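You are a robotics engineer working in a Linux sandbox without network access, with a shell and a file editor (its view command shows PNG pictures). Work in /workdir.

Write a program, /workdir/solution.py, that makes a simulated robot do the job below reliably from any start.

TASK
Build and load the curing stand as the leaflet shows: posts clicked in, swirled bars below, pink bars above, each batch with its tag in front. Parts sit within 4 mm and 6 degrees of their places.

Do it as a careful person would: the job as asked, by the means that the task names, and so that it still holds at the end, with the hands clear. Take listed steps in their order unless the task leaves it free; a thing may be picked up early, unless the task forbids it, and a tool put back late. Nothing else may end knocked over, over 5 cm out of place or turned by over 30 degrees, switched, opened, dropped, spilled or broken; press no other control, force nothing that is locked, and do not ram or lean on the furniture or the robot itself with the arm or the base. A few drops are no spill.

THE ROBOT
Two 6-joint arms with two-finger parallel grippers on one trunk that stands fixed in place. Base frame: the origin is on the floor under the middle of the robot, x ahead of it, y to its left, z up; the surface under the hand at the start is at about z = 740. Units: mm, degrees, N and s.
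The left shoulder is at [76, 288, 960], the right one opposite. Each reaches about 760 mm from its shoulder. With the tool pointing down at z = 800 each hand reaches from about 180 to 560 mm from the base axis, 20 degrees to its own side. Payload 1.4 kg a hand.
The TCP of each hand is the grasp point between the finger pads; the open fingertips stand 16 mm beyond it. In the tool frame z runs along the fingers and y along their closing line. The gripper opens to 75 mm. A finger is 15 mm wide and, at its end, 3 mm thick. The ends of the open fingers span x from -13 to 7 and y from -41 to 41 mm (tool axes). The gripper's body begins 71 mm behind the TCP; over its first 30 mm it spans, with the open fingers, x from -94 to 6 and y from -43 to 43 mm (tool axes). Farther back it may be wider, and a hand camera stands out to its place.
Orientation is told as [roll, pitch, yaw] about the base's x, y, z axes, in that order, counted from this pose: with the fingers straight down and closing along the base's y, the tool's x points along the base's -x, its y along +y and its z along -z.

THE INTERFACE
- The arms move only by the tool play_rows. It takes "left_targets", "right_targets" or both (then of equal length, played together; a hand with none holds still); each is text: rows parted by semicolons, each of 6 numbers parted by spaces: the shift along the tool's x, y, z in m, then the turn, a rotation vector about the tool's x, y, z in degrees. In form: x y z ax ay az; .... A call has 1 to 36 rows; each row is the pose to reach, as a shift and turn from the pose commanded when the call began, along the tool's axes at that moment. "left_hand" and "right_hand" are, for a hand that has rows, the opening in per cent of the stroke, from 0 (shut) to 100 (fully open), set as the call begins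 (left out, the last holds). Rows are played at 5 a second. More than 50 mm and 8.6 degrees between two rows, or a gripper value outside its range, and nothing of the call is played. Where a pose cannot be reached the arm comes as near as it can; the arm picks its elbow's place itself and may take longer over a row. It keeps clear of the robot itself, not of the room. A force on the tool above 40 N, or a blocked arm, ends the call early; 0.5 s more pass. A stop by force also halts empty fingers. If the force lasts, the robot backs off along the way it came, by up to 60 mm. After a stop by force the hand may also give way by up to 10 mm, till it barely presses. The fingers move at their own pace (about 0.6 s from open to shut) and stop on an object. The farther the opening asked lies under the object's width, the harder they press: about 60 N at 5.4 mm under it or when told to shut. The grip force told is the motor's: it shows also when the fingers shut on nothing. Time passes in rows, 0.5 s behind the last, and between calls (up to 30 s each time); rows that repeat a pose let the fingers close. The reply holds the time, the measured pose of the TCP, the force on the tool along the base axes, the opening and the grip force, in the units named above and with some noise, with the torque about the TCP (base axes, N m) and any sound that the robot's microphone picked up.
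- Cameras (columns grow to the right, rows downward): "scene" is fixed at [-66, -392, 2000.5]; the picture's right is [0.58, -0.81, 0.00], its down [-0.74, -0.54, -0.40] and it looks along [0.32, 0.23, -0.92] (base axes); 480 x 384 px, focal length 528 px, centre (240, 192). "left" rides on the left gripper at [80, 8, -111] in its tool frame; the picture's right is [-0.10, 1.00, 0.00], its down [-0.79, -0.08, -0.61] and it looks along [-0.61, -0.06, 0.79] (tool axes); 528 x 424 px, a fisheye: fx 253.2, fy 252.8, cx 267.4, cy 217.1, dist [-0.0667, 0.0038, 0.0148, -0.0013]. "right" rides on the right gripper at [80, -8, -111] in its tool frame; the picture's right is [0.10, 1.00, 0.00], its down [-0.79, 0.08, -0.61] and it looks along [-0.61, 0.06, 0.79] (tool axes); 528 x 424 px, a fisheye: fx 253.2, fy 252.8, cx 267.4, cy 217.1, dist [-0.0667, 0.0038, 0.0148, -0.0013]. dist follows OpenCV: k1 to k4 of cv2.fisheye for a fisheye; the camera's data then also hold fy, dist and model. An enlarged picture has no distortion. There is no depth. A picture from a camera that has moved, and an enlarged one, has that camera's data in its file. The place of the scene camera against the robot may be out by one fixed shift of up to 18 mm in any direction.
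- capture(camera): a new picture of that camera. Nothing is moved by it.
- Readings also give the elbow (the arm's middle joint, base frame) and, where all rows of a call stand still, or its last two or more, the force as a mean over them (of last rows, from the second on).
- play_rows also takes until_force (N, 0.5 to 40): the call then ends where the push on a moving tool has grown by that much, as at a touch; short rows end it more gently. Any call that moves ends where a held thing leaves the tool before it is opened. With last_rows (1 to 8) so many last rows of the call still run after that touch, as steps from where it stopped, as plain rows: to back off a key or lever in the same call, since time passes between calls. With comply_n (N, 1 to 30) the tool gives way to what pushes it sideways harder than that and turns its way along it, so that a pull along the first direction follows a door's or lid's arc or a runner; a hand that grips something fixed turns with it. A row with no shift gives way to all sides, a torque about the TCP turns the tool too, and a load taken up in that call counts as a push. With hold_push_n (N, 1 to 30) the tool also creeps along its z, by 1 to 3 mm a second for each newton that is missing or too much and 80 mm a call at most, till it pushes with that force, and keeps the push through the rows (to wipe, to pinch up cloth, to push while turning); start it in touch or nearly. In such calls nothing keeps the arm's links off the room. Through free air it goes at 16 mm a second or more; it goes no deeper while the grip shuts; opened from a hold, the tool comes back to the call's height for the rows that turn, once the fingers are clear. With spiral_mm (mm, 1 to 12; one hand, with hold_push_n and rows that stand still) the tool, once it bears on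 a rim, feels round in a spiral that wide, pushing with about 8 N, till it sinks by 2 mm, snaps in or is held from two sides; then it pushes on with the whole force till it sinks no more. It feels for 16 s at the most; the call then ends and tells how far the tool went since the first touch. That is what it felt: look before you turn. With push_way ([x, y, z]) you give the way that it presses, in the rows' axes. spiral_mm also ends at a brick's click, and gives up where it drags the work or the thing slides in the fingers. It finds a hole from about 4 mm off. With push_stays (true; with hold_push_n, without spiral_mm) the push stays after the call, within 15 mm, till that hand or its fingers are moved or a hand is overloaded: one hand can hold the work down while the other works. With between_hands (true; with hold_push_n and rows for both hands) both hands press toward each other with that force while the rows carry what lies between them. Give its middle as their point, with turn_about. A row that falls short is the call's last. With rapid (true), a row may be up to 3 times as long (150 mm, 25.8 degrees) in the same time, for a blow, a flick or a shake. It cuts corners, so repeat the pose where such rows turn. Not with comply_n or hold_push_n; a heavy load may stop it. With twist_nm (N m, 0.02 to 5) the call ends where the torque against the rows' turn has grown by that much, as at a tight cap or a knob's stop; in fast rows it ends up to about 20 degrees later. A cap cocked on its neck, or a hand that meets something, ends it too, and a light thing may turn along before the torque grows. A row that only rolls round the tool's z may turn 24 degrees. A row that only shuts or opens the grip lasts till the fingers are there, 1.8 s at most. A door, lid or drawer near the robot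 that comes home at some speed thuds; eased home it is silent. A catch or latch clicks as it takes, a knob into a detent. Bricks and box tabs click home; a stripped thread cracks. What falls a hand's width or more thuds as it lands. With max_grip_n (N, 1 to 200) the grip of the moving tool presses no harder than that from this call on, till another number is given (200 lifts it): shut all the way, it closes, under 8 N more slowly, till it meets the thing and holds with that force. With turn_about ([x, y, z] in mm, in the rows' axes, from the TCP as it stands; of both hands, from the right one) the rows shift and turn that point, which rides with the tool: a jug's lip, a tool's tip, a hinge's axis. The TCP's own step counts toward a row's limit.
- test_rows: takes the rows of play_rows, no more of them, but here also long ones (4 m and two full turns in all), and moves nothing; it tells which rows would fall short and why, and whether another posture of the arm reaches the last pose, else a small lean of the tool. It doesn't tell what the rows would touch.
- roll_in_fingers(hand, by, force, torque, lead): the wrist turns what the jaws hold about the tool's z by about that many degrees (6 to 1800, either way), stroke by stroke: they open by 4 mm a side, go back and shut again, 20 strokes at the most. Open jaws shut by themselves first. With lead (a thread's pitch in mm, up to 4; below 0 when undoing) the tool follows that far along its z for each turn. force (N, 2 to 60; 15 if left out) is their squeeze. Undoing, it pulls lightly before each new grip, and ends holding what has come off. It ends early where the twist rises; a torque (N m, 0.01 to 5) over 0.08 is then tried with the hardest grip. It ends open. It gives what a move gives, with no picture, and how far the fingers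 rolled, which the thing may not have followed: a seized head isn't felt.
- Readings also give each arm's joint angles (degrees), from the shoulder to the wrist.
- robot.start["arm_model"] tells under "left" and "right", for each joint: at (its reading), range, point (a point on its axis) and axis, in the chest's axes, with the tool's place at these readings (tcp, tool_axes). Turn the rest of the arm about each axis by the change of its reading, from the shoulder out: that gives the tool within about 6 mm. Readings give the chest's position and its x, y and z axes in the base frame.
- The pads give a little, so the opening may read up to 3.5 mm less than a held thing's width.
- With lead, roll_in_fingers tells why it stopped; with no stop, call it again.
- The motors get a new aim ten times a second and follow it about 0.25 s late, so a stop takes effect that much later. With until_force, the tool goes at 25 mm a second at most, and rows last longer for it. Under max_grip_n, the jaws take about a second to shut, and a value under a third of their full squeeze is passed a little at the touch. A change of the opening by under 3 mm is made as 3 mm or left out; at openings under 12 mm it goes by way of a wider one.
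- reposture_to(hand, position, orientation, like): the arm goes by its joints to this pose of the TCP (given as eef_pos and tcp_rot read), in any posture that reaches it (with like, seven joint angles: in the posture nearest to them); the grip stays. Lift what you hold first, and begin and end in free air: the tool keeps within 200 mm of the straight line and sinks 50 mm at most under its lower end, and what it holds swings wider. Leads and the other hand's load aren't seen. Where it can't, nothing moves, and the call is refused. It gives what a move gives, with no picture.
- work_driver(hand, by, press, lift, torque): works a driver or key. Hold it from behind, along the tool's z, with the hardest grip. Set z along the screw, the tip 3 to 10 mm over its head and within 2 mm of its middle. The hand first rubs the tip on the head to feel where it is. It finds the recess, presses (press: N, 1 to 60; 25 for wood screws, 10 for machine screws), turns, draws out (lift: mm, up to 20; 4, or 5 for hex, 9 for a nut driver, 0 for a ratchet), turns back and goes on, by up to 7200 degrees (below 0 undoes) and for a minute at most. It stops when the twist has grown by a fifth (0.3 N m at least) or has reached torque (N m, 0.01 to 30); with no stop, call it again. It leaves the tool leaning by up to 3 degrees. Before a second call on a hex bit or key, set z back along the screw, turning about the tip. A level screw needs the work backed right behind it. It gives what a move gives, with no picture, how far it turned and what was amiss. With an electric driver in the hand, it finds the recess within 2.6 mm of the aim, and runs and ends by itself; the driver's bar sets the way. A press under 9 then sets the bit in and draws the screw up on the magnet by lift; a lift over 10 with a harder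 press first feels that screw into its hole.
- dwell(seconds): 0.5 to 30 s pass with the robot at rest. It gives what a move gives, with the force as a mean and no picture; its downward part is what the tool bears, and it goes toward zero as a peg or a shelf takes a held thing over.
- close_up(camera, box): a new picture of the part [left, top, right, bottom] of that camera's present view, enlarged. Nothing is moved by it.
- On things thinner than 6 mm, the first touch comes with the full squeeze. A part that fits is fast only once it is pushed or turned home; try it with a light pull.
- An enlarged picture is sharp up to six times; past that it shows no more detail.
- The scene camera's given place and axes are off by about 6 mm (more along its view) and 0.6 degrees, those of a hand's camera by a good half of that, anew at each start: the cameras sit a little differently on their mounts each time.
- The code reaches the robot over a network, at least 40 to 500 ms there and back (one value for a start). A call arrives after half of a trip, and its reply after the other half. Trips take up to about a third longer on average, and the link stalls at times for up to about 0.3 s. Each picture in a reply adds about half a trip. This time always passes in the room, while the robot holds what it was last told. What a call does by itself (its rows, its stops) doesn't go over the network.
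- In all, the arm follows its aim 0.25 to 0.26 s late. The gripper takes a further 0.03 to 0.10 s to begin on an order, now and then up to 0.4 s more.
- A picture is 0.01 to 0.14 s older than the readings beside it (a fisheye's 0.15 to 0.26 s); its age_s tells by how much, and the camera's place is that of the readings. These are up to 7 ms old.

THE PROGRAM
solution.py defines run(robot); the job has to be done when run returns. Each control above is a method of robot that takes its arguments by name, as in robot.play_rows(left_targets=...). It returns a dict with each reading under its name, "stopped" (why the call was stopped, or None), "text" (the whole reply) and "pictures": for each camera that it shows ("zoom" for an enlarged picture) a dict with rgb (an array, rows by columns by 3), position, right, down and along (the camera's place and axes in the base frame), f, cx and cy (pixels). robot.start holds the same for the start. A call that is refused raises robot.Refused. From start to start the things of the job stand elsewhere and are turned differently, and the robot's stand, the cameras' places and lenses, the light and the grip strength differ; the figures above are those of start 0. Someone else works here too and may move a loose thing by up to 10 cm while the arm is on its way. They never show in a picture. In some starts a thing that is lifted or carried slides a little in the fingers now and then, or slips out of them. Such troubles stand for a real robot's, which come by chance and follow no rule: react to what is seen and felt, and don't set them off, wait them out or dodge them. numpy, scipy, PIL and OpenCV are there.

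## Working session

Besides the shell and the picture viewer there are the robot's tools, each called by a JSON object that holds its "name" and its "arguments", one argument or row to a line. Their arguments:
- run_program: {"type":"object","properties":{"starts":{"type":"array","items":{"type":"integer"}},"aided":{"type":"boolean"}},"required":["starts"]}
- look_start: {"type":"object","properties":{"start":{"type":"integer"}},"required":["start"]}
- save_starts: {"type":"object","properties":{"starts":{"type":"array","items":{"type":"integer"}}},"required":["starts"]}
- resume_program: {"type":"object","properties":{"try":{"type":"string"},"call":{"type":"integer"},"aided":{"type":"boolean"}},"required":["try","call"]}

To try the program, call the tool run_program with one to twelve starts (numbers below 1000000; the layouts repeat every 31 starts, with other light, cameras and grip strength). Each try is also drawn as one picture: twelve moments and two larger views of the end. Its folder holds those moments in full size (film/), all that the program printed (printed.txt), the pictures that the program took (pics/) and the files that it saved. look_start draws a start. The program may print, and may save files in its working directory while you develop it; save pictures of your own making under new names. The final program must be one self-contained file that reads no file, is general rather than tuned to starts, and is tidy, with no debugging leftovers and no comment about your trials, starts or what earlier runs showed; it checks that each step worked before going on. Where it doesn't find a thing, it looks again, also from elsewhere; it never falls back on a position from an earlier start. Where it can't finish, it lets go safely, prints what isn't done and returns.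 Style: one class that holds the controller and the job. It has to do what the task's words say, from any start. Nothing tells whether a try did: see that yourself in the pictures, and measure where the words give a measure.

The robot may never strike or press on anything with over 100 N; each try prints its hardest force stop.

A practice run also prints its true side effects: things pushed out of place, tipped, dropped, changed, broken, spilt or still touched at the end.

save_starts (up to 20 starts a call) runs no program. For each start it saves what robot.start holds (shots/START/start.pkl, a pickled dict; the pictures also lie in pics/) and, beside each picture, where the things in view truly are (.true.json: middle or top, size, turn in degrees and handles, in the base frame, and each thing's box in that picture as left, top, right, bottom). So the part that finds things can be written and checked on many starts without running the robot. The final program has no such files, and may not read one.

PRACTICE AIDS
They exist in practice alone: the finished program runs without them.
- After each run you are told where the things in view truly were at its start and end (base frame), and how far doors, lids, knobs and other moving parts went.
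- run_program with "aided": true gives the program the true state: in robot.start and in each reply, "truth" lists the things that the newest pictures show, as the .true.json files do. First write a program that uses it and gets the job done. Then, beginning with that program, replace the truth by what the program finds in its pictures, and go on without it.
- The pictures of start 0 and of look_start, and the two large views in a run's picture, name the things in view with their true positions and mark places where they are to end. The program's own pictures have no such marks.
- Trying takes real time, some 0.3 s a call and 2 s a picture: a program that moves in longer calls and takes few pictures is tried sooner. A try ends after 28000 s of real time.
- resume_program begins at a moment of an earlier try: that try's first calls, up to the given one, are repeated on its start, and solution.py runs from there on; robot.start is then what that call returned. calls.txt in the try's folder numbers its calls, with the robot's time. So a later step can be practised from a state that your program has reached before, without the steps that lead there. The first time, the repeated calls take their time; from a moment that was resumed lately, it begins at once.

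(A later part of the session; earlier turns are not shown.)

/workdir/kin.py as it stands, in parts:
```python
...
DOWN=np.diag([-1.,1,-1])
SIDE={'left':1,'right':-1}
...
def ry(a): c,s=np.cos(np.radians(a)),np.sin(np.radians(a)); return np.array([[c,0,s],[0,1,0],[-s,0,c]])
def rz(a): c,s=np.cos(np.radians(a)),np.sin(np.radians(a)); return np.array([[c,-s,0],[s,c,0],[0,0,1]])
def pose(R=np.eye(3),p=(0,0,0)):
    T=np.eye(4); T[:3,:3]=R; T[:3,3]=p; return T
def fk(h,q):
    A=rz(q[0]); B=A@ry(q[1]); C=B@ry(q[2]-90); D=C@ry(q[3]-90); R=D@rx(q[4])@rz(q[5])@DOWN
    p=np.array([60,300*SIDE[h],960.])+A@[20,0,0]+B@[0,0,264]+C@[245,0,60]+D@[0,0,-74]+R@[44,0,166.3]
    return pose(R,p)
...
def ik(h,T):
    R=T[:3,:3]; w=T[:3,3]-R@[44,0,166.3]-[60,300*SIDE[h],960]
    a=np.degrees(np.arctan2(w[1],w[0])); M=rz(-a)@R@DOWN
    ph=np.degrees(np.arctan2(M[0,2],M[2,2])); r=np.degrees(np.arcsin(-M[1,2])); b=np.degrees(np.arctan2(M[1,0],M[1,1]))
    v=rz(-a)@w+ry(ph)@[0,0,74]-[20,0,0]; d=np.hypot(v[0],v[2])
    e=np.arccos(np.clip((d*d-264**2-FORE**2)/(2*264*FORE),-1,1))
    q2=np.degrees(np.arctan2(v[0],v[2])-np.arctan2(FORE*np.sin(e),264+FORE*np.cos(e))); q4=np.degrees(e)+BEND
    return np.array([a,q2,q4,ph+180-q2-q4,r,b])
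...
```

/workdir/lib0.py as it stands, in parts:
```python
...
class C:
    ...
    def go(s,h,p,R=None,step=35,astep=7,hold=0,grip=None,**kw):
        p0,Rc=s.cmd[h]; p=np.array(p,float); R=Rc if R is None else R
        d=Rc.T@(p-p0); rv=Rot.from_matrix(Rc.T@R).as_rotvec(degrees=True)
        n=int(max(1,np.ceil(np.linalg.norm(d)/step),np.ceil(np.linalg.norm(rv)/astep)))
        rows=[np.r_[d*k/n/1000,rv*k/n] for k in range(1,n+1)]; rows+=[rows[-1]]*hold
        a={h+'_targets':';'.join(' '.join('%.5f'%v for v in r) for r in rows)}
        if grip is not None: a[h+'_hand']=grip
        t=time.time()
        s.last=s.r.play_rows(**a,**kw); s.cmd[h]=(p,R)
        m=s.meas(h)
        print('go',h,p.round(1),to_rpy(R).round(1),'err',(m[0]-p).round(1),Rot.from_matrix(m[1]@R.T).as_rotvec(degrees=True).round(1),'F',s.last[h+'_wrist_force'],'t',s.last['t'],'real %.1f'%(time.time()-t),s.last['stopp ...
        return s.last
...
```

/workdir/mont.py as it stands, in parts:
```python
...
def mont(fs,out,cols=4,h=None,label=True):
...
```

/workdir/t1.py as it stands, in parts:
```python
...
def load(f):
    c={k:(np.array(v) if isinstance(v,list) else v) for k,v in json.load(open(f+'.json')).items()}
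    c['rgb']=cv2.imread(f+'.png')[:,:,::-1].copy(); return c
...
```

```bash
cd /workdir; cat > vis0.py <<'EOF'
import numpy as np, cv2
from kin import *
from scipy.spatial.transform import Rotation as Rot
def inv(T): return pose(T[:3,:3].T,-T[:3,:3].T@T[:3,3])
def app(T,P): return P@T[:3,:3].T+T[:3,3]
def twist(v): return pose(Rot.from_rotvec(v[3:],degrees=True).as_matrix(),v[:3])
def untwist(T): return np.r_[T[:3,3],Rot.from_matrix(T[:3,:3]).as_rotvec(degrees=True)]
def cam_pose(c):
    u,_,vt=np.linalg.svd(np.c_[c['right'],c['down'],c['along']]); return pose(u@vt,c['position'])
def proj(c,X):
    x,y,z=X[...,0],X[...,1],X[...,2]
    if c.get('model')=='fisheye':
        r=np.hypot(x,y)+1e-9; th=np.arctan2(r,z); k=c['dist']; t2=th*th
        d=th*(1+t2*(k[0]+t2*(k[1]+t2*(k[2]+t2*k[3]))))/r
        return np.stack([c['cx']+c['f']*x*d,c['cy']+c['fy']*y*d],-1)-.5
    z=np.maximum(z,1e-3)
    return np.stack([c['cx']+c['f']*x/z,c['cy']+c['f']*y/z],-1)-.5
def sample(img,uv):
    uv=uv.astype(np.float32); sh=uv.shape[:-1]; uv=uv.reshape(-1,sh[-1],2)
    return cv2.remap(img,uv[...,0],uv[...,1],cv2.INTER_LINEAR,borderMode=cv2.BORDER_REPLICATE).reshape(sh+img.shape[2:])
def hidden(P,eye,boxes):
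    hit=np.zeros(len(P),bool)
    d=eye-P; d[np.abs(d)<1e-6]=1e-6
    for lo,hi in boxes:
        a=(np.array(lo)+.3-P)/d; b=(np.array(hi)-.3-P)/d
        t0=np.minimum(a,b).max(1); t1=np.maximum(a,b).min(1)
        hit|=(t0<t1)&(t1>0)&(t0<1)
    return hit
EOF
cat > t3.py <<'EOF'
import pickle
from vis0 import *
from scipy.optimize import least_squares
np.set_printoptions(precision=2,suppress=True,linewidth=200)
D0=dict(W=56.5,Wi=43.5,Li=136,dv=8,pitch=48,zd=16.5,sx=22,sw=6,zs=7,hx=74.5,hy=33,zh=17,lx=65.5,lw=2.2,ly=26,ox=44,oy=156.5,r=4.3,H=17,L=170)
def shelf(D,top=False,step=4):
    g=type('G',(),D); S=[]
    def seg(a,b,out,n,w=1):
        a,b=np.array(a,float),np.array(b,float); t=(np.arange(n)+.5)/n
        S.append(np.c_[a+t[:,None]*(b-a),np.tile(out,(n,1)),np.tile((b-a)/np.linalg.norm(b-a),(n,1)),np.full(n,w)])
    for s in (-1,1):
        seg((g.W,s*2,g.H),(g.W,s*168,g.H),(1,0,0),40)
        seg((-g.W,s*36,g.H),(-g.W,s*168,g.H),(-1,0,0),32)
        if not top: seg((-54,s*g.L,g.H),(54,s*g.L,g.H),(0,s,0),27)
        if not top: seg((-41,s*g.Li,g.H),(41,s*g.Li,g.H),(0,-s,0),20)
        seg((-g.hx+2,s*g.hy,g.zh),(-59,s*g.hy,g.zh),(0,s,0),4)
        seg((-g.lx+s*g.lw,-24,g.zh),(-g.lx+s*g.lw,24,g.zh),(-s,0,0),12)
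        seg((-g.lx-1,s*g.ly,g.zh),(-g.lx+1,s*g.ly,g.zh),(0,-s,0),2)
        for k in range(6):
            y=(k-2.5)*g.pitch
            seg((s*g.Wi,y-13,g.H),(s*g.Wi,y+13,g.H),(-s,0,0),6)
            for t in (-1,1): seg((s*g.sx+t*g.sw,y-10,g.zs),(s*g.sx+t*g.sw,y+10,g.zs),(t,0,0),4)
        for k in range(-2,3):
            for a,b in ((-41,-33),(-12,12),(33,41)): seg((a,k*g.pitch+s*g.dv,g.zd),(b,k*g.pitch+s*g.dv,g.zd),(0,s,0),(b-a)//4)
        for t in (-1,1):
            a=np.arange(10)*np.pi/5; n=np.c_[np.cos(a),np.sin(a),0*a]
            S.append(np.c_[[t*g.ox,s*g.oy,g.H]+g.r*n,-n,-n[:,1],n[:,0],0*a,1+0*a])
    seg((-g.hx,-31,g.zh),(-g.hx,31,g.zh),(-1,0,0),15)
    return np.vstack(S)
BOX=[((s*50-6.5,-136,0),(s*50+6.5,136,17)) for s in(-1,1)]+[((-56.5,s*153-17,0),(56.5,s*153+17,17)) for s in(-1,1)]+[((-43.5,k*48-8,7),(43.5,k*48+8,16)) for k in range(-2,3)]
def measure(c,F,T,S,rad):
    X=app(T,S[:,:3]); u=proj(c,X); t=proj(c,X+S[:,6:9]@T[:3,:3].T*.1)-u; o=proj(c,X+S[:,3:6]@T[:3,:3].T*.1)-u
    t/=np.linalg.norm(t,axis=1)[:,None]+1e-12; n=np.c_[-t[:,1],t[:,0]]; n*=np.sign((n*o).sum(1))[:,None]
    s=np.arange(-rad-1,rad+1.01,.5)
    pr=sum(sample(F,(u+k*t)[:,None]+s[None,:,None]*n[:,None]) for k in(-1,0,1))/3
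    g=pr[:,:-2]-pr[:,2:]; s=s[1:-1]
    i=np.argmax((g*np.exp(-.5*(s/rad)**2))[:,1:-1],1)+1; r=np.arange(len(i)); a,b,d=g[r,i-1],g[r,i],g[r,i+1]
    off=s[i]+.5*np.clip(.5*(a-d)/np.minimum(a-2*b+d,-1e-6),-1,1)
    H,W=F.shape; good=(b>6)&(u>3).all(1)&(u<[W-4,H-4]).all(1)&(X[:,2]>10)
    return u+n*off[:,None],n,good
def feat(c):
    I=cv2.GaussianBlur(c['rgb'].astype(np.float32),(0,0),.6); return 1.2*I[...,0]+.3*I[...,1]-I[...,2]
def fit(c,F,T,S,rads=(10,8,5,3,2,2),boxes=BOX):
    for rad in rads:
        m,n,good=measure(c,F,T,S,rad); good&=~hidden(S[:,:3],inv(T)[:3,3],boxes)
        f=lambda v:((proj(c,app(T@twist(v),S[good,:3]))-m[good])*n[good]).sum(1)
        r=least_squares(f,np.zeros(6),loss='cauchy',f_scale=rad/4); T=T@twist(r.x)
    return T,m,n,good,r.fun
def coarse(c,F,T,S):
    best=(-1e9,); Fb=cv2.GaussianBlur(F,(0,0),c['f']/200)
    S=S[::3]; g=np.arange(-36,37,3.); sh=np.stack(np.meshgrid(g,g,[0]),-1).reshape(-1,1,3)
    for yaw in range(-6,7,2):
        P=S[:,:3]@rz(yaw).T; O=S[:,3:6]@rz(yaw).T
        a=sample(Fb,proj(c,app(T,P+sh-2*O)))-sample(Fb,proj(c,app(T,P+sh+2*O)))
        sc=np.clip(a,-40,40).sum(1); i=sc.argmax()
        if sc[i]>best[0]: best=(sc[i],T@pose(rz(yaw),sh[i,0]))
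    return best[1]
if __name__=='__main__':
    log=pickle.load(open('runs/006_start0/log.pkl','rb'))
    B=pose(rz(-2),(408,-118,740))@pose(p=(9,0,0)); G=pose(rz(-3),(243,-127,740))@pose(p=(9,0,0))
    S=shelf(D0); out=[]
    for e in log:
        h=e['h']; c=e['pic']; F=feat(c); C=cam_pose(c)
        O,SS=(G,shelf(D0,True)) if e['cmd'][0][0]<320 else (B,S)
        T=coarse(c,F,inv(C)@O,SS); T,m,n,good,res=fit(c,F,T,SS)
        Ct=O@inv(T); tool=pose(Rot.from_euler('xyz',e[h+'_tcp_rot'],degrees=True).as_matrix()@DOWN,e[h+'_eef_pos'])
        mount=inv(tool)@C; tt=Ct@inv(mount); e['true']=tt; e['read']=tool; e['T']=T; e['top']=O is G
        if e['tag']=='big':
            s=f"{h[0]} {e['cmd'][0]} {good.sum()} {np.median(abs(res)):.2f} dp {tt[:3,3]-tool[:3,3]} dr {Rot.from_matrix(tt[:3,:3]@tool[:3,:3].T).as_rotvec(degrees=True)} q {ik(h,tool).round(0)} dq {ik(h,tt)-ik(h,tool)}"
            z=e['zoom']; Tz,m2,n2,g2,r2=fit(z,feat(z),inv(cam_pose(z))@C@T,SS,(6,4,3,3)); e['Tz']=Tz
            print(s,'| z',g2.sum(),untwist(inv(mount@T)@mount@Tz)[:3]); 
            im=cv2.resize(c['rgb'][:,:,::-1],None,fx=1,fy=1).copy()
            for p in proj(c,app(T,SS[good,:3])): im[int(p[1]+.5),int(p[0]+.5)]=(255,0,0)
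            out.append(im)
    pickle.dump(log,open('log6.pkl','wb'))
    from mont import mont; mont(out[:12],'v/a.png',4)
EOF
time python3 t3.py
```

```text
r [ 380. -118.  950.] 597 0.23 dp [3.75 0.58 2.49] dr [-1.28  2.37 -2.58] q [ 26.  30.  73.  77.   0. -26.] dq [-0.39  3.61 -5.68  4.75 -0.04 -2.19] | z 509 [0.   0.32 0.42]
r [ 400. -200.  860.] 591 0.25 dp [0.11 3.55 1.85] dr [-0.79  2.26 -2.37] q [ 15.  31.  91.  57.   0. -15.] dq [ 0.31  2.24 -3.56  3.7  -0.18 -2.68] | z 362 [ 0.38  0.25 -0.06]
r [ 400. -118.  830.] 581 0.22 dp [-1.21  0.36 -1.18] dr [-0.73  1.87 -2.46] q [ 28.  30. 103.  35.  -6. -27.] dq [-0.02  1.59 -2.32  2.99 -0.22 -2.46] | z 295 [-0.08  0.17  0.19]
r [400. -20. 830.] 584 0.18 dp [ 0.08 -1.59 -3.12] dr [-0.49  1.37 -2.27] q [ 43.  30. 102.  25. -19. -39.] dq [-0.24  1.35 -1.88  2.59 -0.2  -2.22] | z 266 [-0.61  0.22  0.24]
r [300. -20. 830.] 485 0.29 dp [ 4.39 -3.14 -0.76] dr [-1.96  1.23 -3.02] q [ 44.  34.  95.  51.  -1. -44.] dq [-0.78  1.96 -2.79  3.11 -0.53 -2.25] | z 124 [ 0.99  0.07 -0.26]
r [ 260. -200.  830.] 494 0.27 dp [-0.23  1.11  0.34] dr [-1.24  1.68 -2.68] q [ 23.  10. 131.  40.  -1. -23.] dq [ 0.08  1.73 -1.8   2.15 -0.4  -2.78] | z 258 [ 0.28  0.13 -0.17]
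r [ 300. -250.  880.] 383 0.20 dp [-5.17 -4.13 -0.65] dr [-0.54  0.97 -2.64] q [ 21.   4. 126.  52.  -0.  59.] dq [-0.64  0.16  0.18  0.78 -0.09 -2.01] | z 288 [-0.29  0.2  -0.14]
r [ 400. -250.  880.] 573 0.18 dp [-5.04 -2.36 -1.92] dr [ 0.02  3.08 -2.08] q [  4.  15. 110.  49.  23.  75.] dq [-0.45  1.35 -1.35  2.36  0.07 -1.79] | z 567 [-0.33 -0.13  0.16]
r [ 400. -250.  880.] 417 0.18 dp [7.97 4.41 1.23] dr [-0.27  3.12 -2.03] q [  2.  22. 101.  57.   0. -61.] dq [ 0.55  4.12 -5.97  4.96 -0.07 -2.59] | z 230 [-0.93  0.43  2.64]
r [ 420. -150.  900.] 597 0.21 dp [-0.21  0.09 -2.69] dr [ 0.01  2.18 -2.64] q [ 24.  17. 104.  37.  -9. -23.] dq [-0.24  1.93 -2.43  2.91 -0.01 -2.59] | z 214 [-0.2   0.18  0.14]
r [ 420. -118.  820.] 594 0.24 dp [-0.33 -0.87 -0.8 ] dr [-0.7   1.78 -2.63] q [ 27.  32. 100.  35.  -7. -26.] dq [-0.19  1.57 -2.47  3.14 -0.34 -2.45] | z 265 [-0.09  0.07  0.15]
l [330.   0. 950.] 588 0.23 dp [-2.54 -4.24  2.05] dr [-1.87 -1.08  2.27] q [-44.  37.  62.  80.  -1.  43.] dq [-0.27 -2.48  3.41 -3.04 -0.53  2.55] | z 410 [-0.06  0.32  0.41]
l [300. -20. 830.] 499 0.18 dp [-3.92 -5.01 -0.41] dr [-1.83 -1.09  2.03] q [-48.  40.  83.  56.  -1.  48.] dq [-0.58 -1.94  3.26 -3.46 -0.31  2.62] | z 150 [-0.59  0.46  1.09]
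l [400. -20. 830.] 579 0.25 dp [-6.78 -5.54  2.19] dr [-2.31 -1.34  2.01] q [-44.  45.  75.  50.  10.  43.] dq [-0.83 -2.78  4.5  -3.8  -0.16  2.97] | z 288 [-0.36  0.19  0.38]
l [400. -80. 830.] 588 0.24 dp [-7.88 -4.52  2.36] dr [-2.94 -1.14  1.8 ] q [-52.  46.  74.  41.  22.  48.] dq [-0.89 -2.66  4.59 -3.79  0.07  3.06] | z 314 [0.06 0.23 0.08]
l [ 260. -100.  830.] 495 0.26 dp [-5.57 -5.27 -0.67] dr [-1.99 -1.    2.07] q [-58.  49.  68.  62.   1.  58.] dq [-0.79 -2.27  4.14 -4.07 -0.08  2.86] | z 290 [-0.03  0.28  0.37]
l [300. 100. 880.] 293 0.23 dp [-4.71 -4.57 -0.33] dr [-1.63 -2.13  1.96] q [-45.  21. 103.  57.   1. -35.] dq [-1.07 -2.16  2.72 -3.17  0.4   3.02] | z 145 [0.71 0.08 0.18]
l [400. 100. 880.] 545 0.22 dp [-2.49 -1.2   2.56] dr [-0.97 -1.16  2.02] q [-27.  21. 103.  42. -19. -50.] dq [-0.29 -2.06  2.55 -2.76  0.3   2.44] | z 555 [0.39 0.34 0.23]
l [420.   0. 900.] 593 0.24 dp [-5.34 -4.18  3.53] dr [-2.71 -1.29  1.92] q [-42.  34.  78.  48.  16.  39.] dq [-0.56 -2.67  3.83 -3.17 -0.18  2.83] | z 164 [1.33 0.13 0.22]
real	0m9.803s
user	0m7.960s
sys	0m2.481s
```

View /workdir/v/a.png

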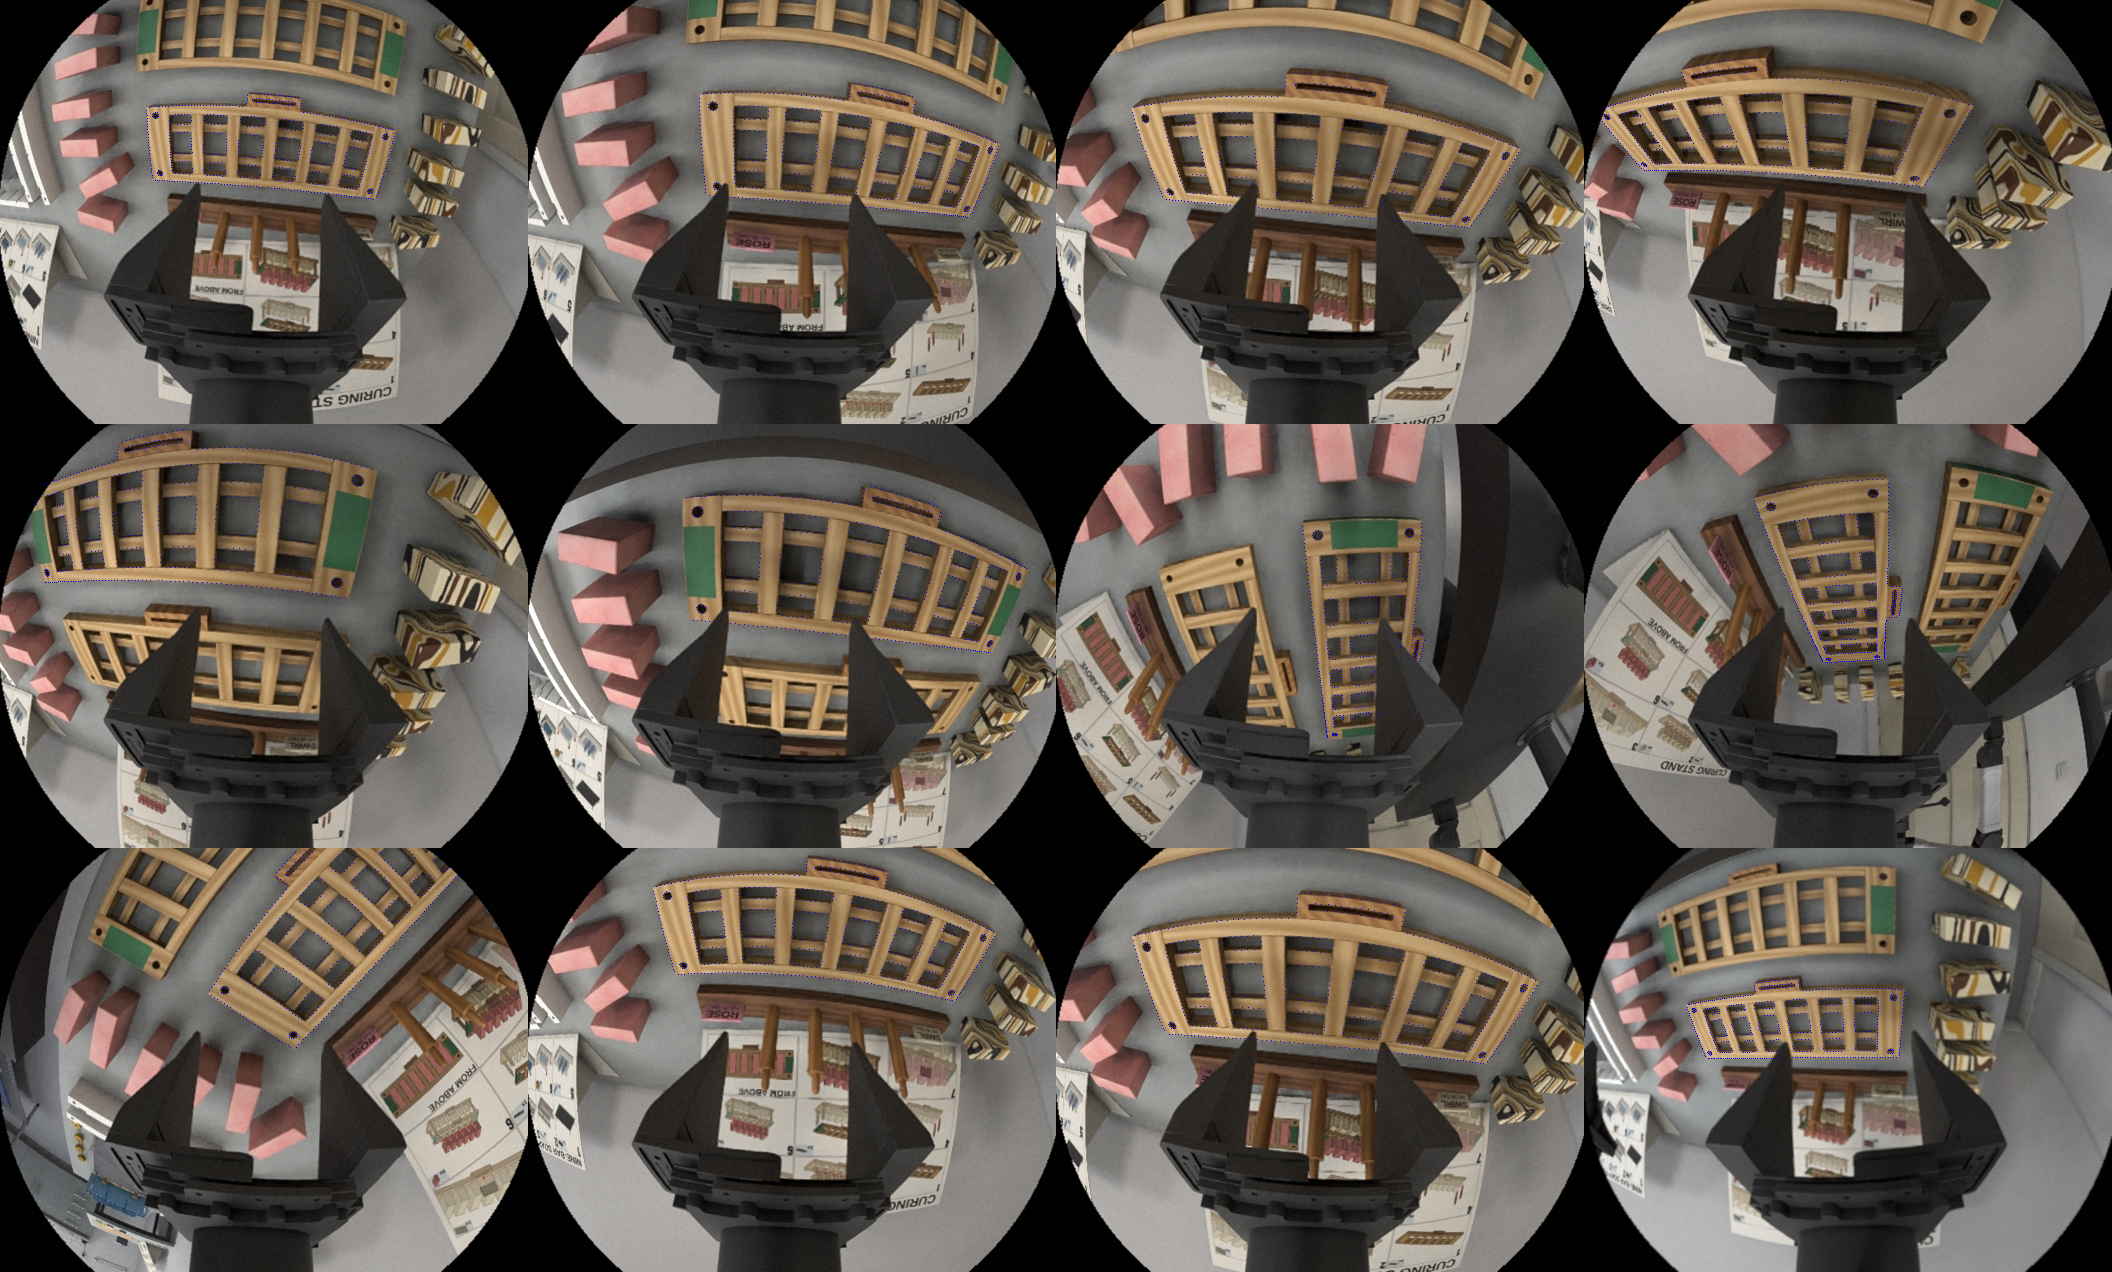

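```bash
cd /workdir; cat > t4.py <<'EOF'
from t3 import *
log=pickle.load(open('log6.pkl','rb'))
big=[e for e in log if e['tag']=='big']
names=[k for k in D0 if k not in('H','L')]
for top in (False,True):
  for key in ('zoom','pic'):
    D=dict(D0); E=[e for e in big if e['top']==top]
    Ts=[e['Tz' if key=='zoom' else 'T'] for e in E]
    for it in range(3):
        S=shelf(D,top); M=[]
        for e,T in zip(E,Ts):
            c=e[key]; m,n,g=measure(c,feat(c),T,S,3 if key=='zoom' else 2); g&=~hidden(S[:,:3],inv(T)[:3,3],BOX); M.append((c,m,n,g))
        def f(v):
            d=dict(D); d.update({k:D[k]+v[i] for i,k in enumerate(names)}); S=shelf(d,top); v2=v[len(names):].reshape(-1,6)
            return np.concatenate([((proj(c,app(T@twist(w),S[g,:3]))-m[g])*n[g]).sum(1) for (c,m,n,g),T,w in zip(M,Ts,v2)]+[v[:len(names)]*.3,[v[names.index('pitch')]*1000]])
        r=least_squares(f,np.zeros(len(names)+6*len(E)),loss='soft_l1',f_scale=.4,max_nfev=12)
        D.update({k:D[k]+r.x[i] for i,k in enumerate(names)}); Ts=[T@twist(w) for T,w in zip(Ts,r.x[len(names):].reshape(-1,6))]
    print(top,key,{k:round(float(D[k]),2) for k in names},np.median(abs(r.fun)))
for h in ('right','left'):
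    E=[e for e in log if e['h']==h and not e['top']]
    def f(v): return np.concatenate([untwist(inv(e['true'])@fk(h,ik(h,e['read'])+v[:6])@twist(v[6:]))*[1,1,1,3,3,3] for e in E]+[v*.1])
    r=least_squares(f,np.zeros(12),loss='soft_l1'); print(h,r.x); res=r.fun[:-12].reshape(-1,6)/[1,1,1,3,3,3]
    for e,x in zip(E,res):
        cmd=pose(e['cmd'][1],e['cmd'][0]); rd=inv(pose())@e['read']
        if e['tag']=='big' or E.index(e)%2: print(e['tag'],e['cmd'][0],'res',x,'cmd-read',ik(h,cmd)-ik(h,rd))
EOF
time python3 t4.py
```

```text
False zoom {'W': 57.0, 'Wi': 44.03, 'Li': 135.95, 'dv': 8.03, 'pitch': 48.0, 'zd': 16.77, 'sx': 23.01, 'sw': 5.92, 'zs': 8.03, 'hx': 73.99, 'hy': 32.93, 'zh': 17.17, 'lx': 65.55, 'lw': 2.14, 'ly': 25.9, 'ox': 44.05, 'oy': 156.09, 'r': 4.3} 0.10781678631161304
False pic {'W': 57.08, 'Wi': 43.94, 'Li': 135.76, 'dv': 8.06, 'pitch': 48.0, 'zd': 16.73, 'sx': 23.02, 'sw': 6.04, 'zs': 7.92, 'hx': 73.94, 'hy': 33.02, 'zh': 16.9, 'lx': 65.43, 'lw': 2.09, 'ly': 25.78, 'ox': 43.99, 'oy': 156.08, 'r': 3.89} 0.12041721702048619
True zoom {'W': 56.89, 'Wi': 44.03, 'Li': 136.0, 'dv': 8.06, 'pitch': 48.0, 'zd': 16.64, 'sx': 22.97, 'sw': 5.89, 'zs': 8.11, 'hx': 73.9, 'hy': 32.92, 'zh': 17.23, 'lx': 65.48, 'lw': 2.18, 'ly': 25.85, 'ox': 44.04, 'oy': 155.98, 'r': 4.82} 0.10684189591484942
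True pic {'W': 56.78, 'Wi': 43.83, 'Li': 136.0, 'dv': 8.09, 'pitch': 48.0, 'zd': 16.72, 'sx': 22.93, 'sw': 5.95, 'zs': 8.01, 'hx': 73.76, 'hy': 33.02, 'zh': 17.01, 'lx': 65.39, 'lw': 2.13, 'ly': 25.88, 'ox': 43.9, 'oy': 156.03, 'r': 4.42} 0.12903642779021357
right [-0.56  1.81 -1.7   2.04 -0.02 -2.05 -0.69  2.75 -4.37  0.2  -0.07 -0.04]
big [ 380. -118.  950.] res [ 2.51 -0.28  1.46 -0.08 -0.52 -0.01] cmd-read [ 0.09  0.78 -0.92  0.01 -0.4  -0.39]
big [ 400. -200.  860.] res [-0.02 -3.2   0.82 -0.04 -0.23  0.2 ] cmd-read [-0.22  0.98  0.59 -0.48 -0.22  0.52]
big [ 400. -118.  830.] res [-1.04 -0.37 -0.37  0.07 -0.05  0.1 ] cmd-read [ 0.13 -1.44  0.53 -0.47 -0.82 -0.65]
big [400. -20. 830.] res [-0.09  1.28 -0.43  0.26  0.12  0.05] cmd-read [ 0.09  1.14 -1.03 -0.22 -0.98 -0.65]
big [ 400. -250.  880.] res [-0.18 -0.06 -3.54  0.45 -0.04  0.24] cmd-read [-0.26  0.93 -1.12 -0.08  0.87  0.32]
big [ 400. -250.  880.] res [-3.3  -7.19  0.07 -0.71 -0.41  0.54] cmd-read [-0.55  0.88 -0.94  0.31 -0.37 -0.45]
big [ 420. -150.  900.] res [-0.58  0.18 -2.06  0.22 -0.31 -0.24] cmd-read [ 0.34 -1.3   0.95 -0.88 -0.72  0.45]
big [ 420. -118.  820.] res [ 0.28  0.71  0.18 -0.04  0.02 -0.06] cmd-read [ 0.27  1.1  -1.32 -0.31  0.64 -0.29]
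small0 [ 426. -118.  820.] res [ 0.16 -0.56  0.54 -0.02  0.05  0.02] cmd-read [-0.02  1.37 -1.32  0.4   0.69  0.06]
small0 [ 432. -118.  820.] res [-0.07 -1.57  0.66  0.04  0.05  0.15] cmd-read [-0.11  1.33 -1.32  0.94  0.57  0.28]
small0 [ 426. -118.  820.] res [ 0.19 -0.37  0.15 -0.03 -0.01 -0.01] cmd-read [-0.    0.26  0.42  0.29  0.53  0.08]
small0 [ 420. -118.  820.] res [ 0.29  0.71 -0.35 -0.05 -0.   -0.08] cmd-read [ 0.25 -0.66  0.46 -0.24  0.46 -0.29]
small0 [ 414. -118.  820.] res [-0.02  0.68 -0.54 -0.06 -0.06 -0.04] cmd-read [ 0.38 -1.66  0.83 -0.67  0.33 -0.39]
small0 [ 408. -118.  820.] res [-0.04  0.79 -0.38 -0.07 -0.02 -0.04] cmd-read [ 0.33 -1.5   0.77 -0.77  0.31 -0.44]
small0 [ 414. -118.  820.] res [-0.42  0.19 -0.16 -0.04  0.03  0.01] cmd-read [ 0.02 -0.55 -0.83 -0.17  0.4  -0.04]
small0 [ 420. -118.  820.] res [-0.76 -1.25  0.1   0.04  0.04  0.14] cmd-read [-0.15  0.53 -1.22  0.57  0.46  0.25]
small1 [ 420. -112.  820.] res [ 0.62  0.27  0.13  0.    0.06 -0.09] cmd-read [ 0.33  0.95 -0.91  0.51  0.26 -0.48]
small1 [ 420. -106.  820.] res [ 1.    0.64  0.21  0.06  0.09 -0.06] cmd-read [ 0.35  1.09 -1.08  0.61  0.1  -0.42]
small1 [ 420. -112.  820.] res [-0.38 -1.24  0.37  0.06  0.04  0.09] cmd-read [-0.16  0.6  -0.22  0.15  0.27  0.28]
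small1 [ 420. -118.  820.] res [-0.8  -1.75  0.27  0.04  0.04  0.16] cmd-read [-0.43  0.12  0.57 -0.32  0.39  0.66]
small1 [ 420. -124.  820.] res [-1.   -1.67  0.16  0.02  0.02  0.17] cmd-read [-0.42 -0.45  0.76 -0.6   0.59  0.64]
small1 [ 420. -130.  820.] res [-0.81 -1.61 -0.02 -0.02 -0.01  0.16] cmd-read [-0.42 -0.96  0.74 -0.73  0.61  0.7 ]
small1 [ 420. -124.  820.] res [ 0.01  0.29 -0.32 -0.03  0.01 -0.07] cmd-read [ 0.05 -0.4  -0.24 -0.19  0.34 -0.05]
small1 [ 420. -118.  820.] res [ 0.22  0.34 -0.02 -0.    0.04 -0.07] cmd-read [ 0.31  0.13 -1.13  0.34  0.21 -0.41]
small2 [ 420. -118.  826.] res [ 0.01  0.33 -0.27 -0.02  0.04 -0.08] cmd-read [ 0.32 -0.53 -0.85  0.62  0.18 -0.32]
small2 [ 420. -118.  832.] res [-0.17  0.37 -0.79 -0.   -0.02 -0.06] cmd-read [ 0.27 -1.   -1.09  0.54  0.23 -0.28]
small2 [ 420. -118.  826.] res [ 0.07  0.47 -0.34 -0.05 -0.04 -0.06] cmd-read [ 0.2  -0.44 -0.37 -0.54  0.24 -0.24]
small2 [ 420. -118.  820.] res [ 0.02  0.28 -0.02 -0.02 -0.06 -0.06] cmd-read [ 0.23  0.15  0.18 -0.78  0.24 -0.26]
small2 [ 420. -118.  814.] res [ 0.51  0.55  0.2  -0.04 -0.02 -0.07] cmd-read [ 0.21  0.7   0.7  -0.84  0.21 -0.27]
small2 [ 420. -118.  808.] res [ 0.61  0.3   0.74  0.03  0.04 -0.08] cmd-read [ 0.2   1.15  0.89 -0.8   0.21 -0.34]
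small2 [ 420. -118.  814.] res [ 0.41  0.23  0.05  0.03  0.07 -0.07] cmd-read [ 0.19  0.5   0.32  0.42  0.21 -0.33]
small2 [ 420. -118.  820.] res [ 0.45  0.32 -0.08  0.01  0.05 -0.08] cmd-read [ 0.19 -0.09 -0.18  0.71  0.24 -0.33]
left [-0.73 -1.59  3.24 -3.91 -0.16  0.69  1.39  1.93 -5.22 -0.21  0.21 -2.19]
big [330.   0. 950.] res [ 0.27 -0.64  0.79 -0.36 -0.14  0.14] cmd-read [-0.16  1.41 -1.73  1.01  0.59  0.76]
big [400. -20. 830.] res [-1.55  0.81 -0.84 -0.11  0.08 -0.03] cmd-read [ 0.33  1.32 -1.02 -1.06  0.51 -1.04]
big [400. -80. 830.] res [-0.92 -0.11 -1.42  0.13  0.15 -0.1 ] cmd-read [ 0.05  1.37 -1.16 -1.15  0.84  0.21]
big [400. 100. 880.] res [ 0.59  0.5   0.98  0.3  -0.12 -0.04] cmd-read [ 0.21  0.69 -1.16 -0.79 -0.69 -0.79]
big [420.   0. 900.] res [ 1.08 -0.49  0.2   0.01  0.02  0.04] cmd-read [-0.18  1.09 -1.04  0.79  0.51  0.67]
real	0m16.767s
user	0m24.784s
sys	0m0.124s
```

```bash
cd /workdir; cat > t5.py <<'EOF'
from t3 import *
log=pickle.load(open('log6.pkl','rb'))
def jac(h,q):
    T=fk(h,q); J=np.zeros((6,6))
    for j in range(6):
        T2=fk(h,q+1e-3*np.eye(6)[j]); J[:3,j]=(T2[:3,3]-T[:3,3])/1000; J[3:,j]=Rot.from_matrix(T2[:3,:3]@T[:3,:3].T).as_rotvec()
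    return J/np.radians(1e-3)
for h in SIDE:
    E=[e for e in log if e['h']==h]
    e=np.array([ik(h,pose(x['cmd'][1],x['cmd'][0]))-ik(h,x['read']) for x in E])
    tau=np.array([-jac(h,ik(h,x['read'])).T@np.r_[x[h+'_wrist_force'],x[h+'_wrist_torque']] for x in E])
    for j in range(6):
        p=np.polyfit(np.radians(e[:,j]),tau[:,j],1); print(h,j,p,np.std(np.polyval(p,np.radians(e[:,j]))-tau[:,j]).round(3),e[:,j].min().round(2),e[:,j].max().round(2))
# rack frame views
B=pose(rz(-2),(408,-118,740))@pose(p=(9,0,0))
E=[e for e in log if e['tag']=='big']
RK=pose(rz(-4),(529,-103,740))
def rect(c,Tc,origin,ax,ay,xs,ys,s=5):
    X,Y=np.meshgrid(np.arange(xs[0],xs[1],np.sign(xs[1]-xs[0])/s),np.arange(ys[0],ys[1],np.sign(ys[1]-ys[0])/s))
    P=np.array(origin)+X[...,None]*np.array(ax)+Y[...,None]*np.array(ay)
    im=sample(c['rgb'][:,:,::-1],proj(c,app(Tc,P))).copy()
    for v in range(min(xs),max(xs),10):
        x=int(abs(v-xs[0])*s); cv2.line(im,(x,0),(x,im.shape[0]),(255,120,0) if v%50==0 else (200,200,150),1); cv2.putText(im,str(v),(x+2,12),0,.4,(0,255,255))
    for v in range(min(ys),max(ys),10):
        x=int(abs(v-ys[0])*s); cv2.line(im,(0,x),(im.shape[1],x),(255,120,0) if v%50==0 else (200,200,150),1); cv2.putText(im,str(v),(2,x-2),0,.4,(0,255,255))
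    return im
e=E[9]; T=e['T']@inv(B)@RK
a=rect(e['pic'],T,(0,0,16),(0,1,0),(1,0,0),(180,-180),(30,-30))
e=E[3]; T=e['T']@inv(B)@RK
b=rect(e['pic'],T,(0,0,0),(0,1,0),(0,0,1),(180,-180),(140,-10))
cv2.imwrite('v/a.png',np.vstack([a,b]))
EOF
python3 t5.py
```

```text
left 0 [32.5   0.05] 0.391 -0.22 0.46
left 1 [-43.29  -0.01] 0.721 -0.98 1.41
left 2 [131.4   -0.15] 0.688 -1.73 0.66
left 3 [-40.28  -1.7 ] 1.346 -1.15 1.01
left 4 [-3.49  0.02] 0.12 -0.69 0.84
left 5 [13.27  0.21] 0.218 -1.04 0.76
right 0 [54.7   0.05] 0.224 -0.55 0.44
right 1 [-13.39  -0.18] 0.814 -1.66 1.37
right 2 [132.91   0.14] 0.663 -1.39 0.95
right 3 [-96.12  -0.33] 0.934 -0.88 0.94
right 4 [-0.24  0.08] 0.159 -0.98 0.87
right 5 [15.01 -0.04] 0.124 -0.65 0.83
```

View /workdir/v/a.png

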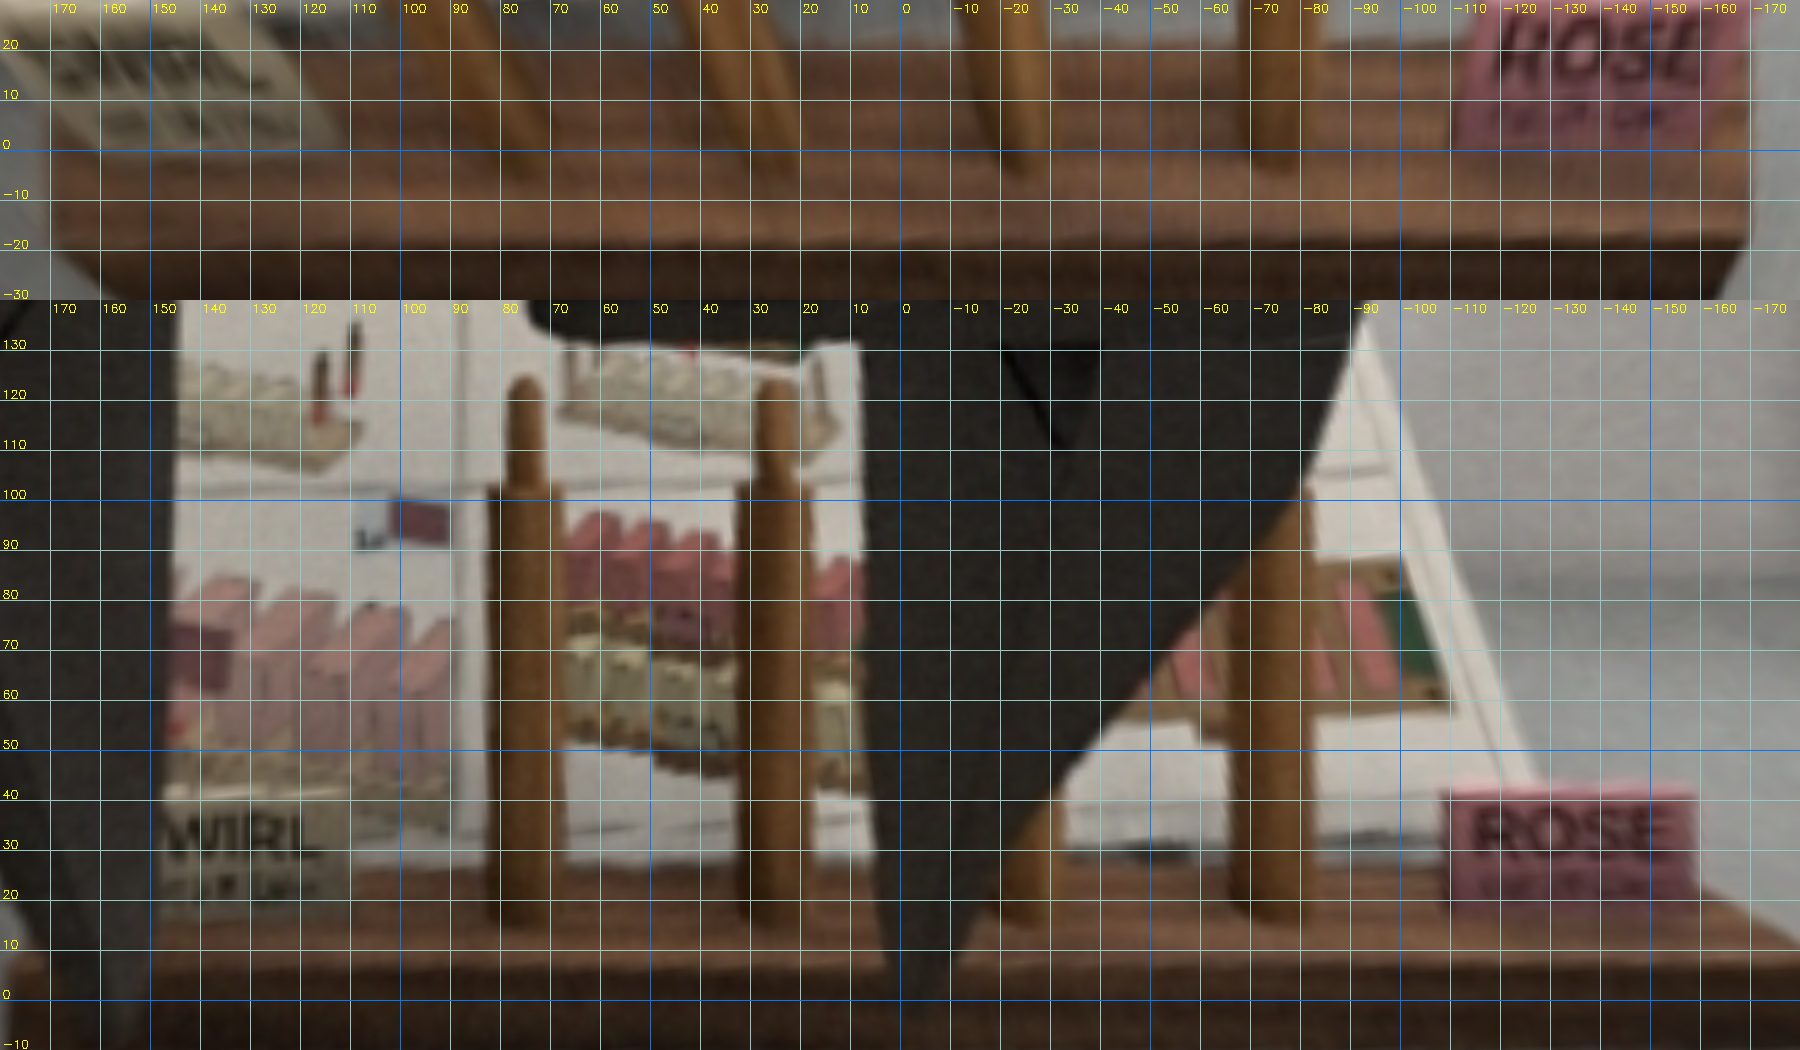

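```bash
cd /workdir; cat > t6.py <<'EOF'
from t3 import *
log=pickle.load(open('log6.pkl','rb'))
def jac(h,q):
    T=fk(h,q); J=np.zeros((6,6))
    for j in range(6):
        T2=fk(h,q+1e-3*np.eye(6)[j]); J[:3,j]=(T2[:3,3]-T[:3,3])/1000; J[3:,j]=Rot.from_matrix(T2[:3,:3]@T[:3,:3].T).as_rotvec()
    return J/np.radians(1e-3)
E=[e for e in log if e['h']=='right']; h='right'
e=np.radians([ik(h,pose(x['cmd'][1],x['cmd'][0]))-ik(h,x['read']) for x in E]); Js=[jac(h,ik(h,x['read'])) for x in E]
F=np.array([np.r_[x[h+'_wrist_force'],x[h+'_wrist_torque']] for x in E])
for name,M in [('pinv',lambda J:np.linalg.pinv(J[:3].T)),('full',lambda J:np.linalg.inv(J.T)[:3])]+[('damp%g'%l,(lambda J,l=l:(np.linalg.inv(J@J.T+l*np.eye(6))@J)[:3])) for l in (1e-3,1e-2,3e-2)]+[('w%g'%l,(lambda J,l=l:(np.linalg.inv(J@J.T+np.diag([0,0,0,l,l,l]))@J)[:3])) for l in (.1,1,10)]:
    A=np.vstack([np.c_[-M(J)*x,np.eye(3)] for J,x in zip(Js,e)]); k=np.linalg.lstsq(A,F[:,:3].ravel(),rcond=None)[0]
    print(name,k,(A@k-F[:,:3].ravel()).reshape(-1,3).std(0))
X=np.c_[e[11:],np.ones(len(e)-11)]; k=np.linalg.lstsq(X,F[11:],rcond=None)[0]; print(k.T,(X@k-F[11:]).std(0)); print(Js[20].T@k.T[:,:6])
EOF
python3 t6.py
```

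```text
pinv [ 75.49  36.28 202.96  23.85  17.46  22.38   0.53   0.17  -0.32] [1.89 0.97 1.17]
full [53.57 48.78 49.68  1.54 -9.88  3.88  0.35 -0.01  0.06] [1.   0.68 0.55]
damp0.001 [54.35 50.37 52.46  2.04 -9.79  4.16  0.34 -0.02  0.05] [1.01 0.68 0.54]
damp0.01 [61.51 62.48 77.38  6.78 -9.87  6.31  0.32 -0.03 -0.02] [1.06 0.68 0.57]
damp0.03 [ 77.42  83.2  132.86  15.12 -12.83  10.04   0.32  -0.02  -0.08] [1.16 0.7  0.71]
w0.1 [54.36 53.4  66.83 10.24  6.07  6.28  0.37 -0.04 -0.03] [1.04 0.67 0.58]
w1 [ 58.72  47.5  142.07  26.25  39.57  27.67   0.49   0.16  -0.2 ] [1.56 0.85 0.89]
w10 [ 70.98  38.02 194.05  24.78  20.01  34.9    0.53   0.18  -0.31] [1.85 0.96 1.11]
[[ -96.07 -137.15  226.59  -19.24  200.73 -102.47   -0.86]
 [-101.39  -62.35  151.9    14.63   89.79   29.92   -0.52]
 [  75.43  100.63   72.29  -11.41   39.51   36.47   -0.37]
 [   6.6     0.14   -0.06    2.47   -5.8     6.3    -0.01]
 [   0.44    0.29    0.37   -5.1     4.77   -1.45   -0.04]
 [  -7.86   -0.06   -0.48   -0.18   -2.09  -11.34    0.03]] [0.69 0.49 0.49 0.02 0.02 0.02]
[[ -26.69    2.24   13.04    8.42   -5.97   17.46]
 [ -11.54  -15.43  -66.84    0.19  -40.43   -6.35]
 [  28.41   32.37 -116.01    0.85  -83.1    16.12]
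 [  28.71   35.86  -66.62   -2.96  -47.23   14.5 ]
 [  -3.69    1.11    5.54    3.52   -5.15   14.66]
 [  -4.67    2.75   -7.08   -1.51   -4.49  -13.82]]
```

```bash
cd /workdir; cat > ctl0.py <<'EOF'
import numpy as np, time, pickle
from kin import *
from vis0 import *
np.set_printoptions(precision=2,suppress=True,linewidth=200)
def jac(h,q):
    T=fk(h,q); J=np.zeros((6,6))
    for j in range(6):
        T2=fk(h,q+1e-3*np.eye(6)[j]); J[:3,j]=(T2[:3,3]-T[:3,3])/1000; J[3:,j]=Rot.from_matrix(T2[:3,:3]@T[:3,:3].T).as_rotvec()
    return J/np.radians(1e-3)
LOG=open('log.txt','w')
def P(*a): print(*a,file=LOG,flush=True)
class C:
    def __init__(s,robot):
        s.r=robot; s.last=robot.start
        s.cmd={h:s.read(h) for h in SIDE}; s.mid={h:np.zeros(6) for h in SIDE}
        s.band={h:np.array([.33,1.2,.95,.75,.6,.55]) for h in SIDE}; s.hist=[]
    def read(s,h): return pose(Rot.from_euler('xyz',s.last[h+'_tcp_rot'],degrees=True).as_matrix()@DOWN,s.last[h+'_eef_pos'])
    def q(s,h): return ik(h,s.read(h))
    def play(s,h,poses,grip=None,**kw):
        rows=[untwist(inv(s.cmd[h])@T)*[1e-3,1e-3,1e-3,1,1,1] for T in poses]
        a={h+'_targets':';'.join(' '.join('%.5f'%v for v in r) for r in rows)}
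        if grip is not None: a[h+'_hand']=grip
        s.last=s.r.play_rows(**a,**kw); s.cmd[h]=poses[-1]
        if s.last['stopped']: P('STOP',s.last['stopped']); s.cmd[h]=s.read(h)
    def go(s,h,T,step=30,hold=1,lead=True,**kw):
        T0=s.read(h); q0=s.q(h); d=untwist(inv(T0)@T)
        n=int(np.ceil(1.5*max(np.linalg.norm(d[:3])/step,np.linalg.norm(d[3:])/6)))+1
        u=np.arange(1,n+1)/n; u=u*u*(3-2*u)
        Q=[ik(h,T0@twist(d*k)) for k in u]
        e=ik(h,s.cmd[h])-q0-s.mid[h]; ref=q0.copy(); sg=np.zeros(6); out=[]
        for q in Q:
            mv=np.abs(q-ref)>.04; sg[mv]=np.sign(q-ref)[mv]; ref[mv]=q[mv]
            w=np.where(sg!=0,sg*s.band[h],np.clip(e,-.6*s.band[h],.6*s.band[h]))
            out.append(fk(h,q+(w+s.mid[h])*lead))
        s.play(h,out+out[-1:]*hold,**kw)
        q=s.q(h); s.hist.append(dict(h=h,q0=q0,qd=Q[-1],q=q,qc=ik(h,s.cmd[h]),sg=sg,F=np.r_[s.last[h+'_wrist_force'],s.last[h+'_wrist_torque']],t=s.last['t']))
        R=s.read(h)
        P('go',T[:3,3],'err',R[:3,3]-T[:3,3],'dq',Q[-1]-q0,'qerr',q-Q[-1],'e',ik(h,s.cmd[h])-q,s.last[h+'_wrist_force'])
def tp(p,yaw=0,tilt=0): return pose(rz(yaw)@ry(-tilt)@DOWN,p)
EOF
cat > solution.py <<'EOF'
import sys, os
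sys.path.insert(0,'/workdir')
from ctl0 import *
def run(robot):
    c=C(robot); rg=np.random.default_rng(0)
    c.go('left',tp([300,330,960]))
    h='right'
    for p,yaw,tilt in [((400,-200,860),0,0),((430,-20,830),0,25),((300,-350,860),80,0)]:
        p=np.array(p,float)
        c.go(h,tp(p,yaw,tilt)); c.go(h,tp(p,yaw,tilt))
        for k in range(10):
            c.go(h,tp(p+rg.normal(size=3)*[.7,2,5][k%3],yaw,tilt))
        for k in range(4): c.go(h,tp(p+[0,0,20-8*k],yaw,tilt))
        r=robot.dwell(seconds=2); c.last=r; P('after dwell',c.read(h)[:3,3])
    P('press')
    for tilt in (0,25):
        p=np.array([335,-300,850.]); c.go(h,tp(p,0,tilt),grip=0); 
        p=np.array([335,-302,770.]); c.go(h,tp(p,0,tilt),step=15)
        for z in (755,745,735,720,705,690,720,770,850):
            c.play(h,[pose(c.cmd[h][:3,:3],c.cmd[h][:3,3]*(1-k/3)+k/3*np.array([335,-302,z])) for k in (1,2,3,3,3,3)])
            q=c.q(h); F=np.r_[c.last['right_mean force'],c.last[h+'_wrist_torque']]
            P(z,c.read(h)[:3,3],c.last[h+'_tcp_rot'],'e',ik(h,c.cmd[h])-q,'F',F,'tau',-jac(h,q).T@F)
    pickle.dump(c.hist,open('hist.pkl','wb'))
EOF
```

```text
(no output)
```

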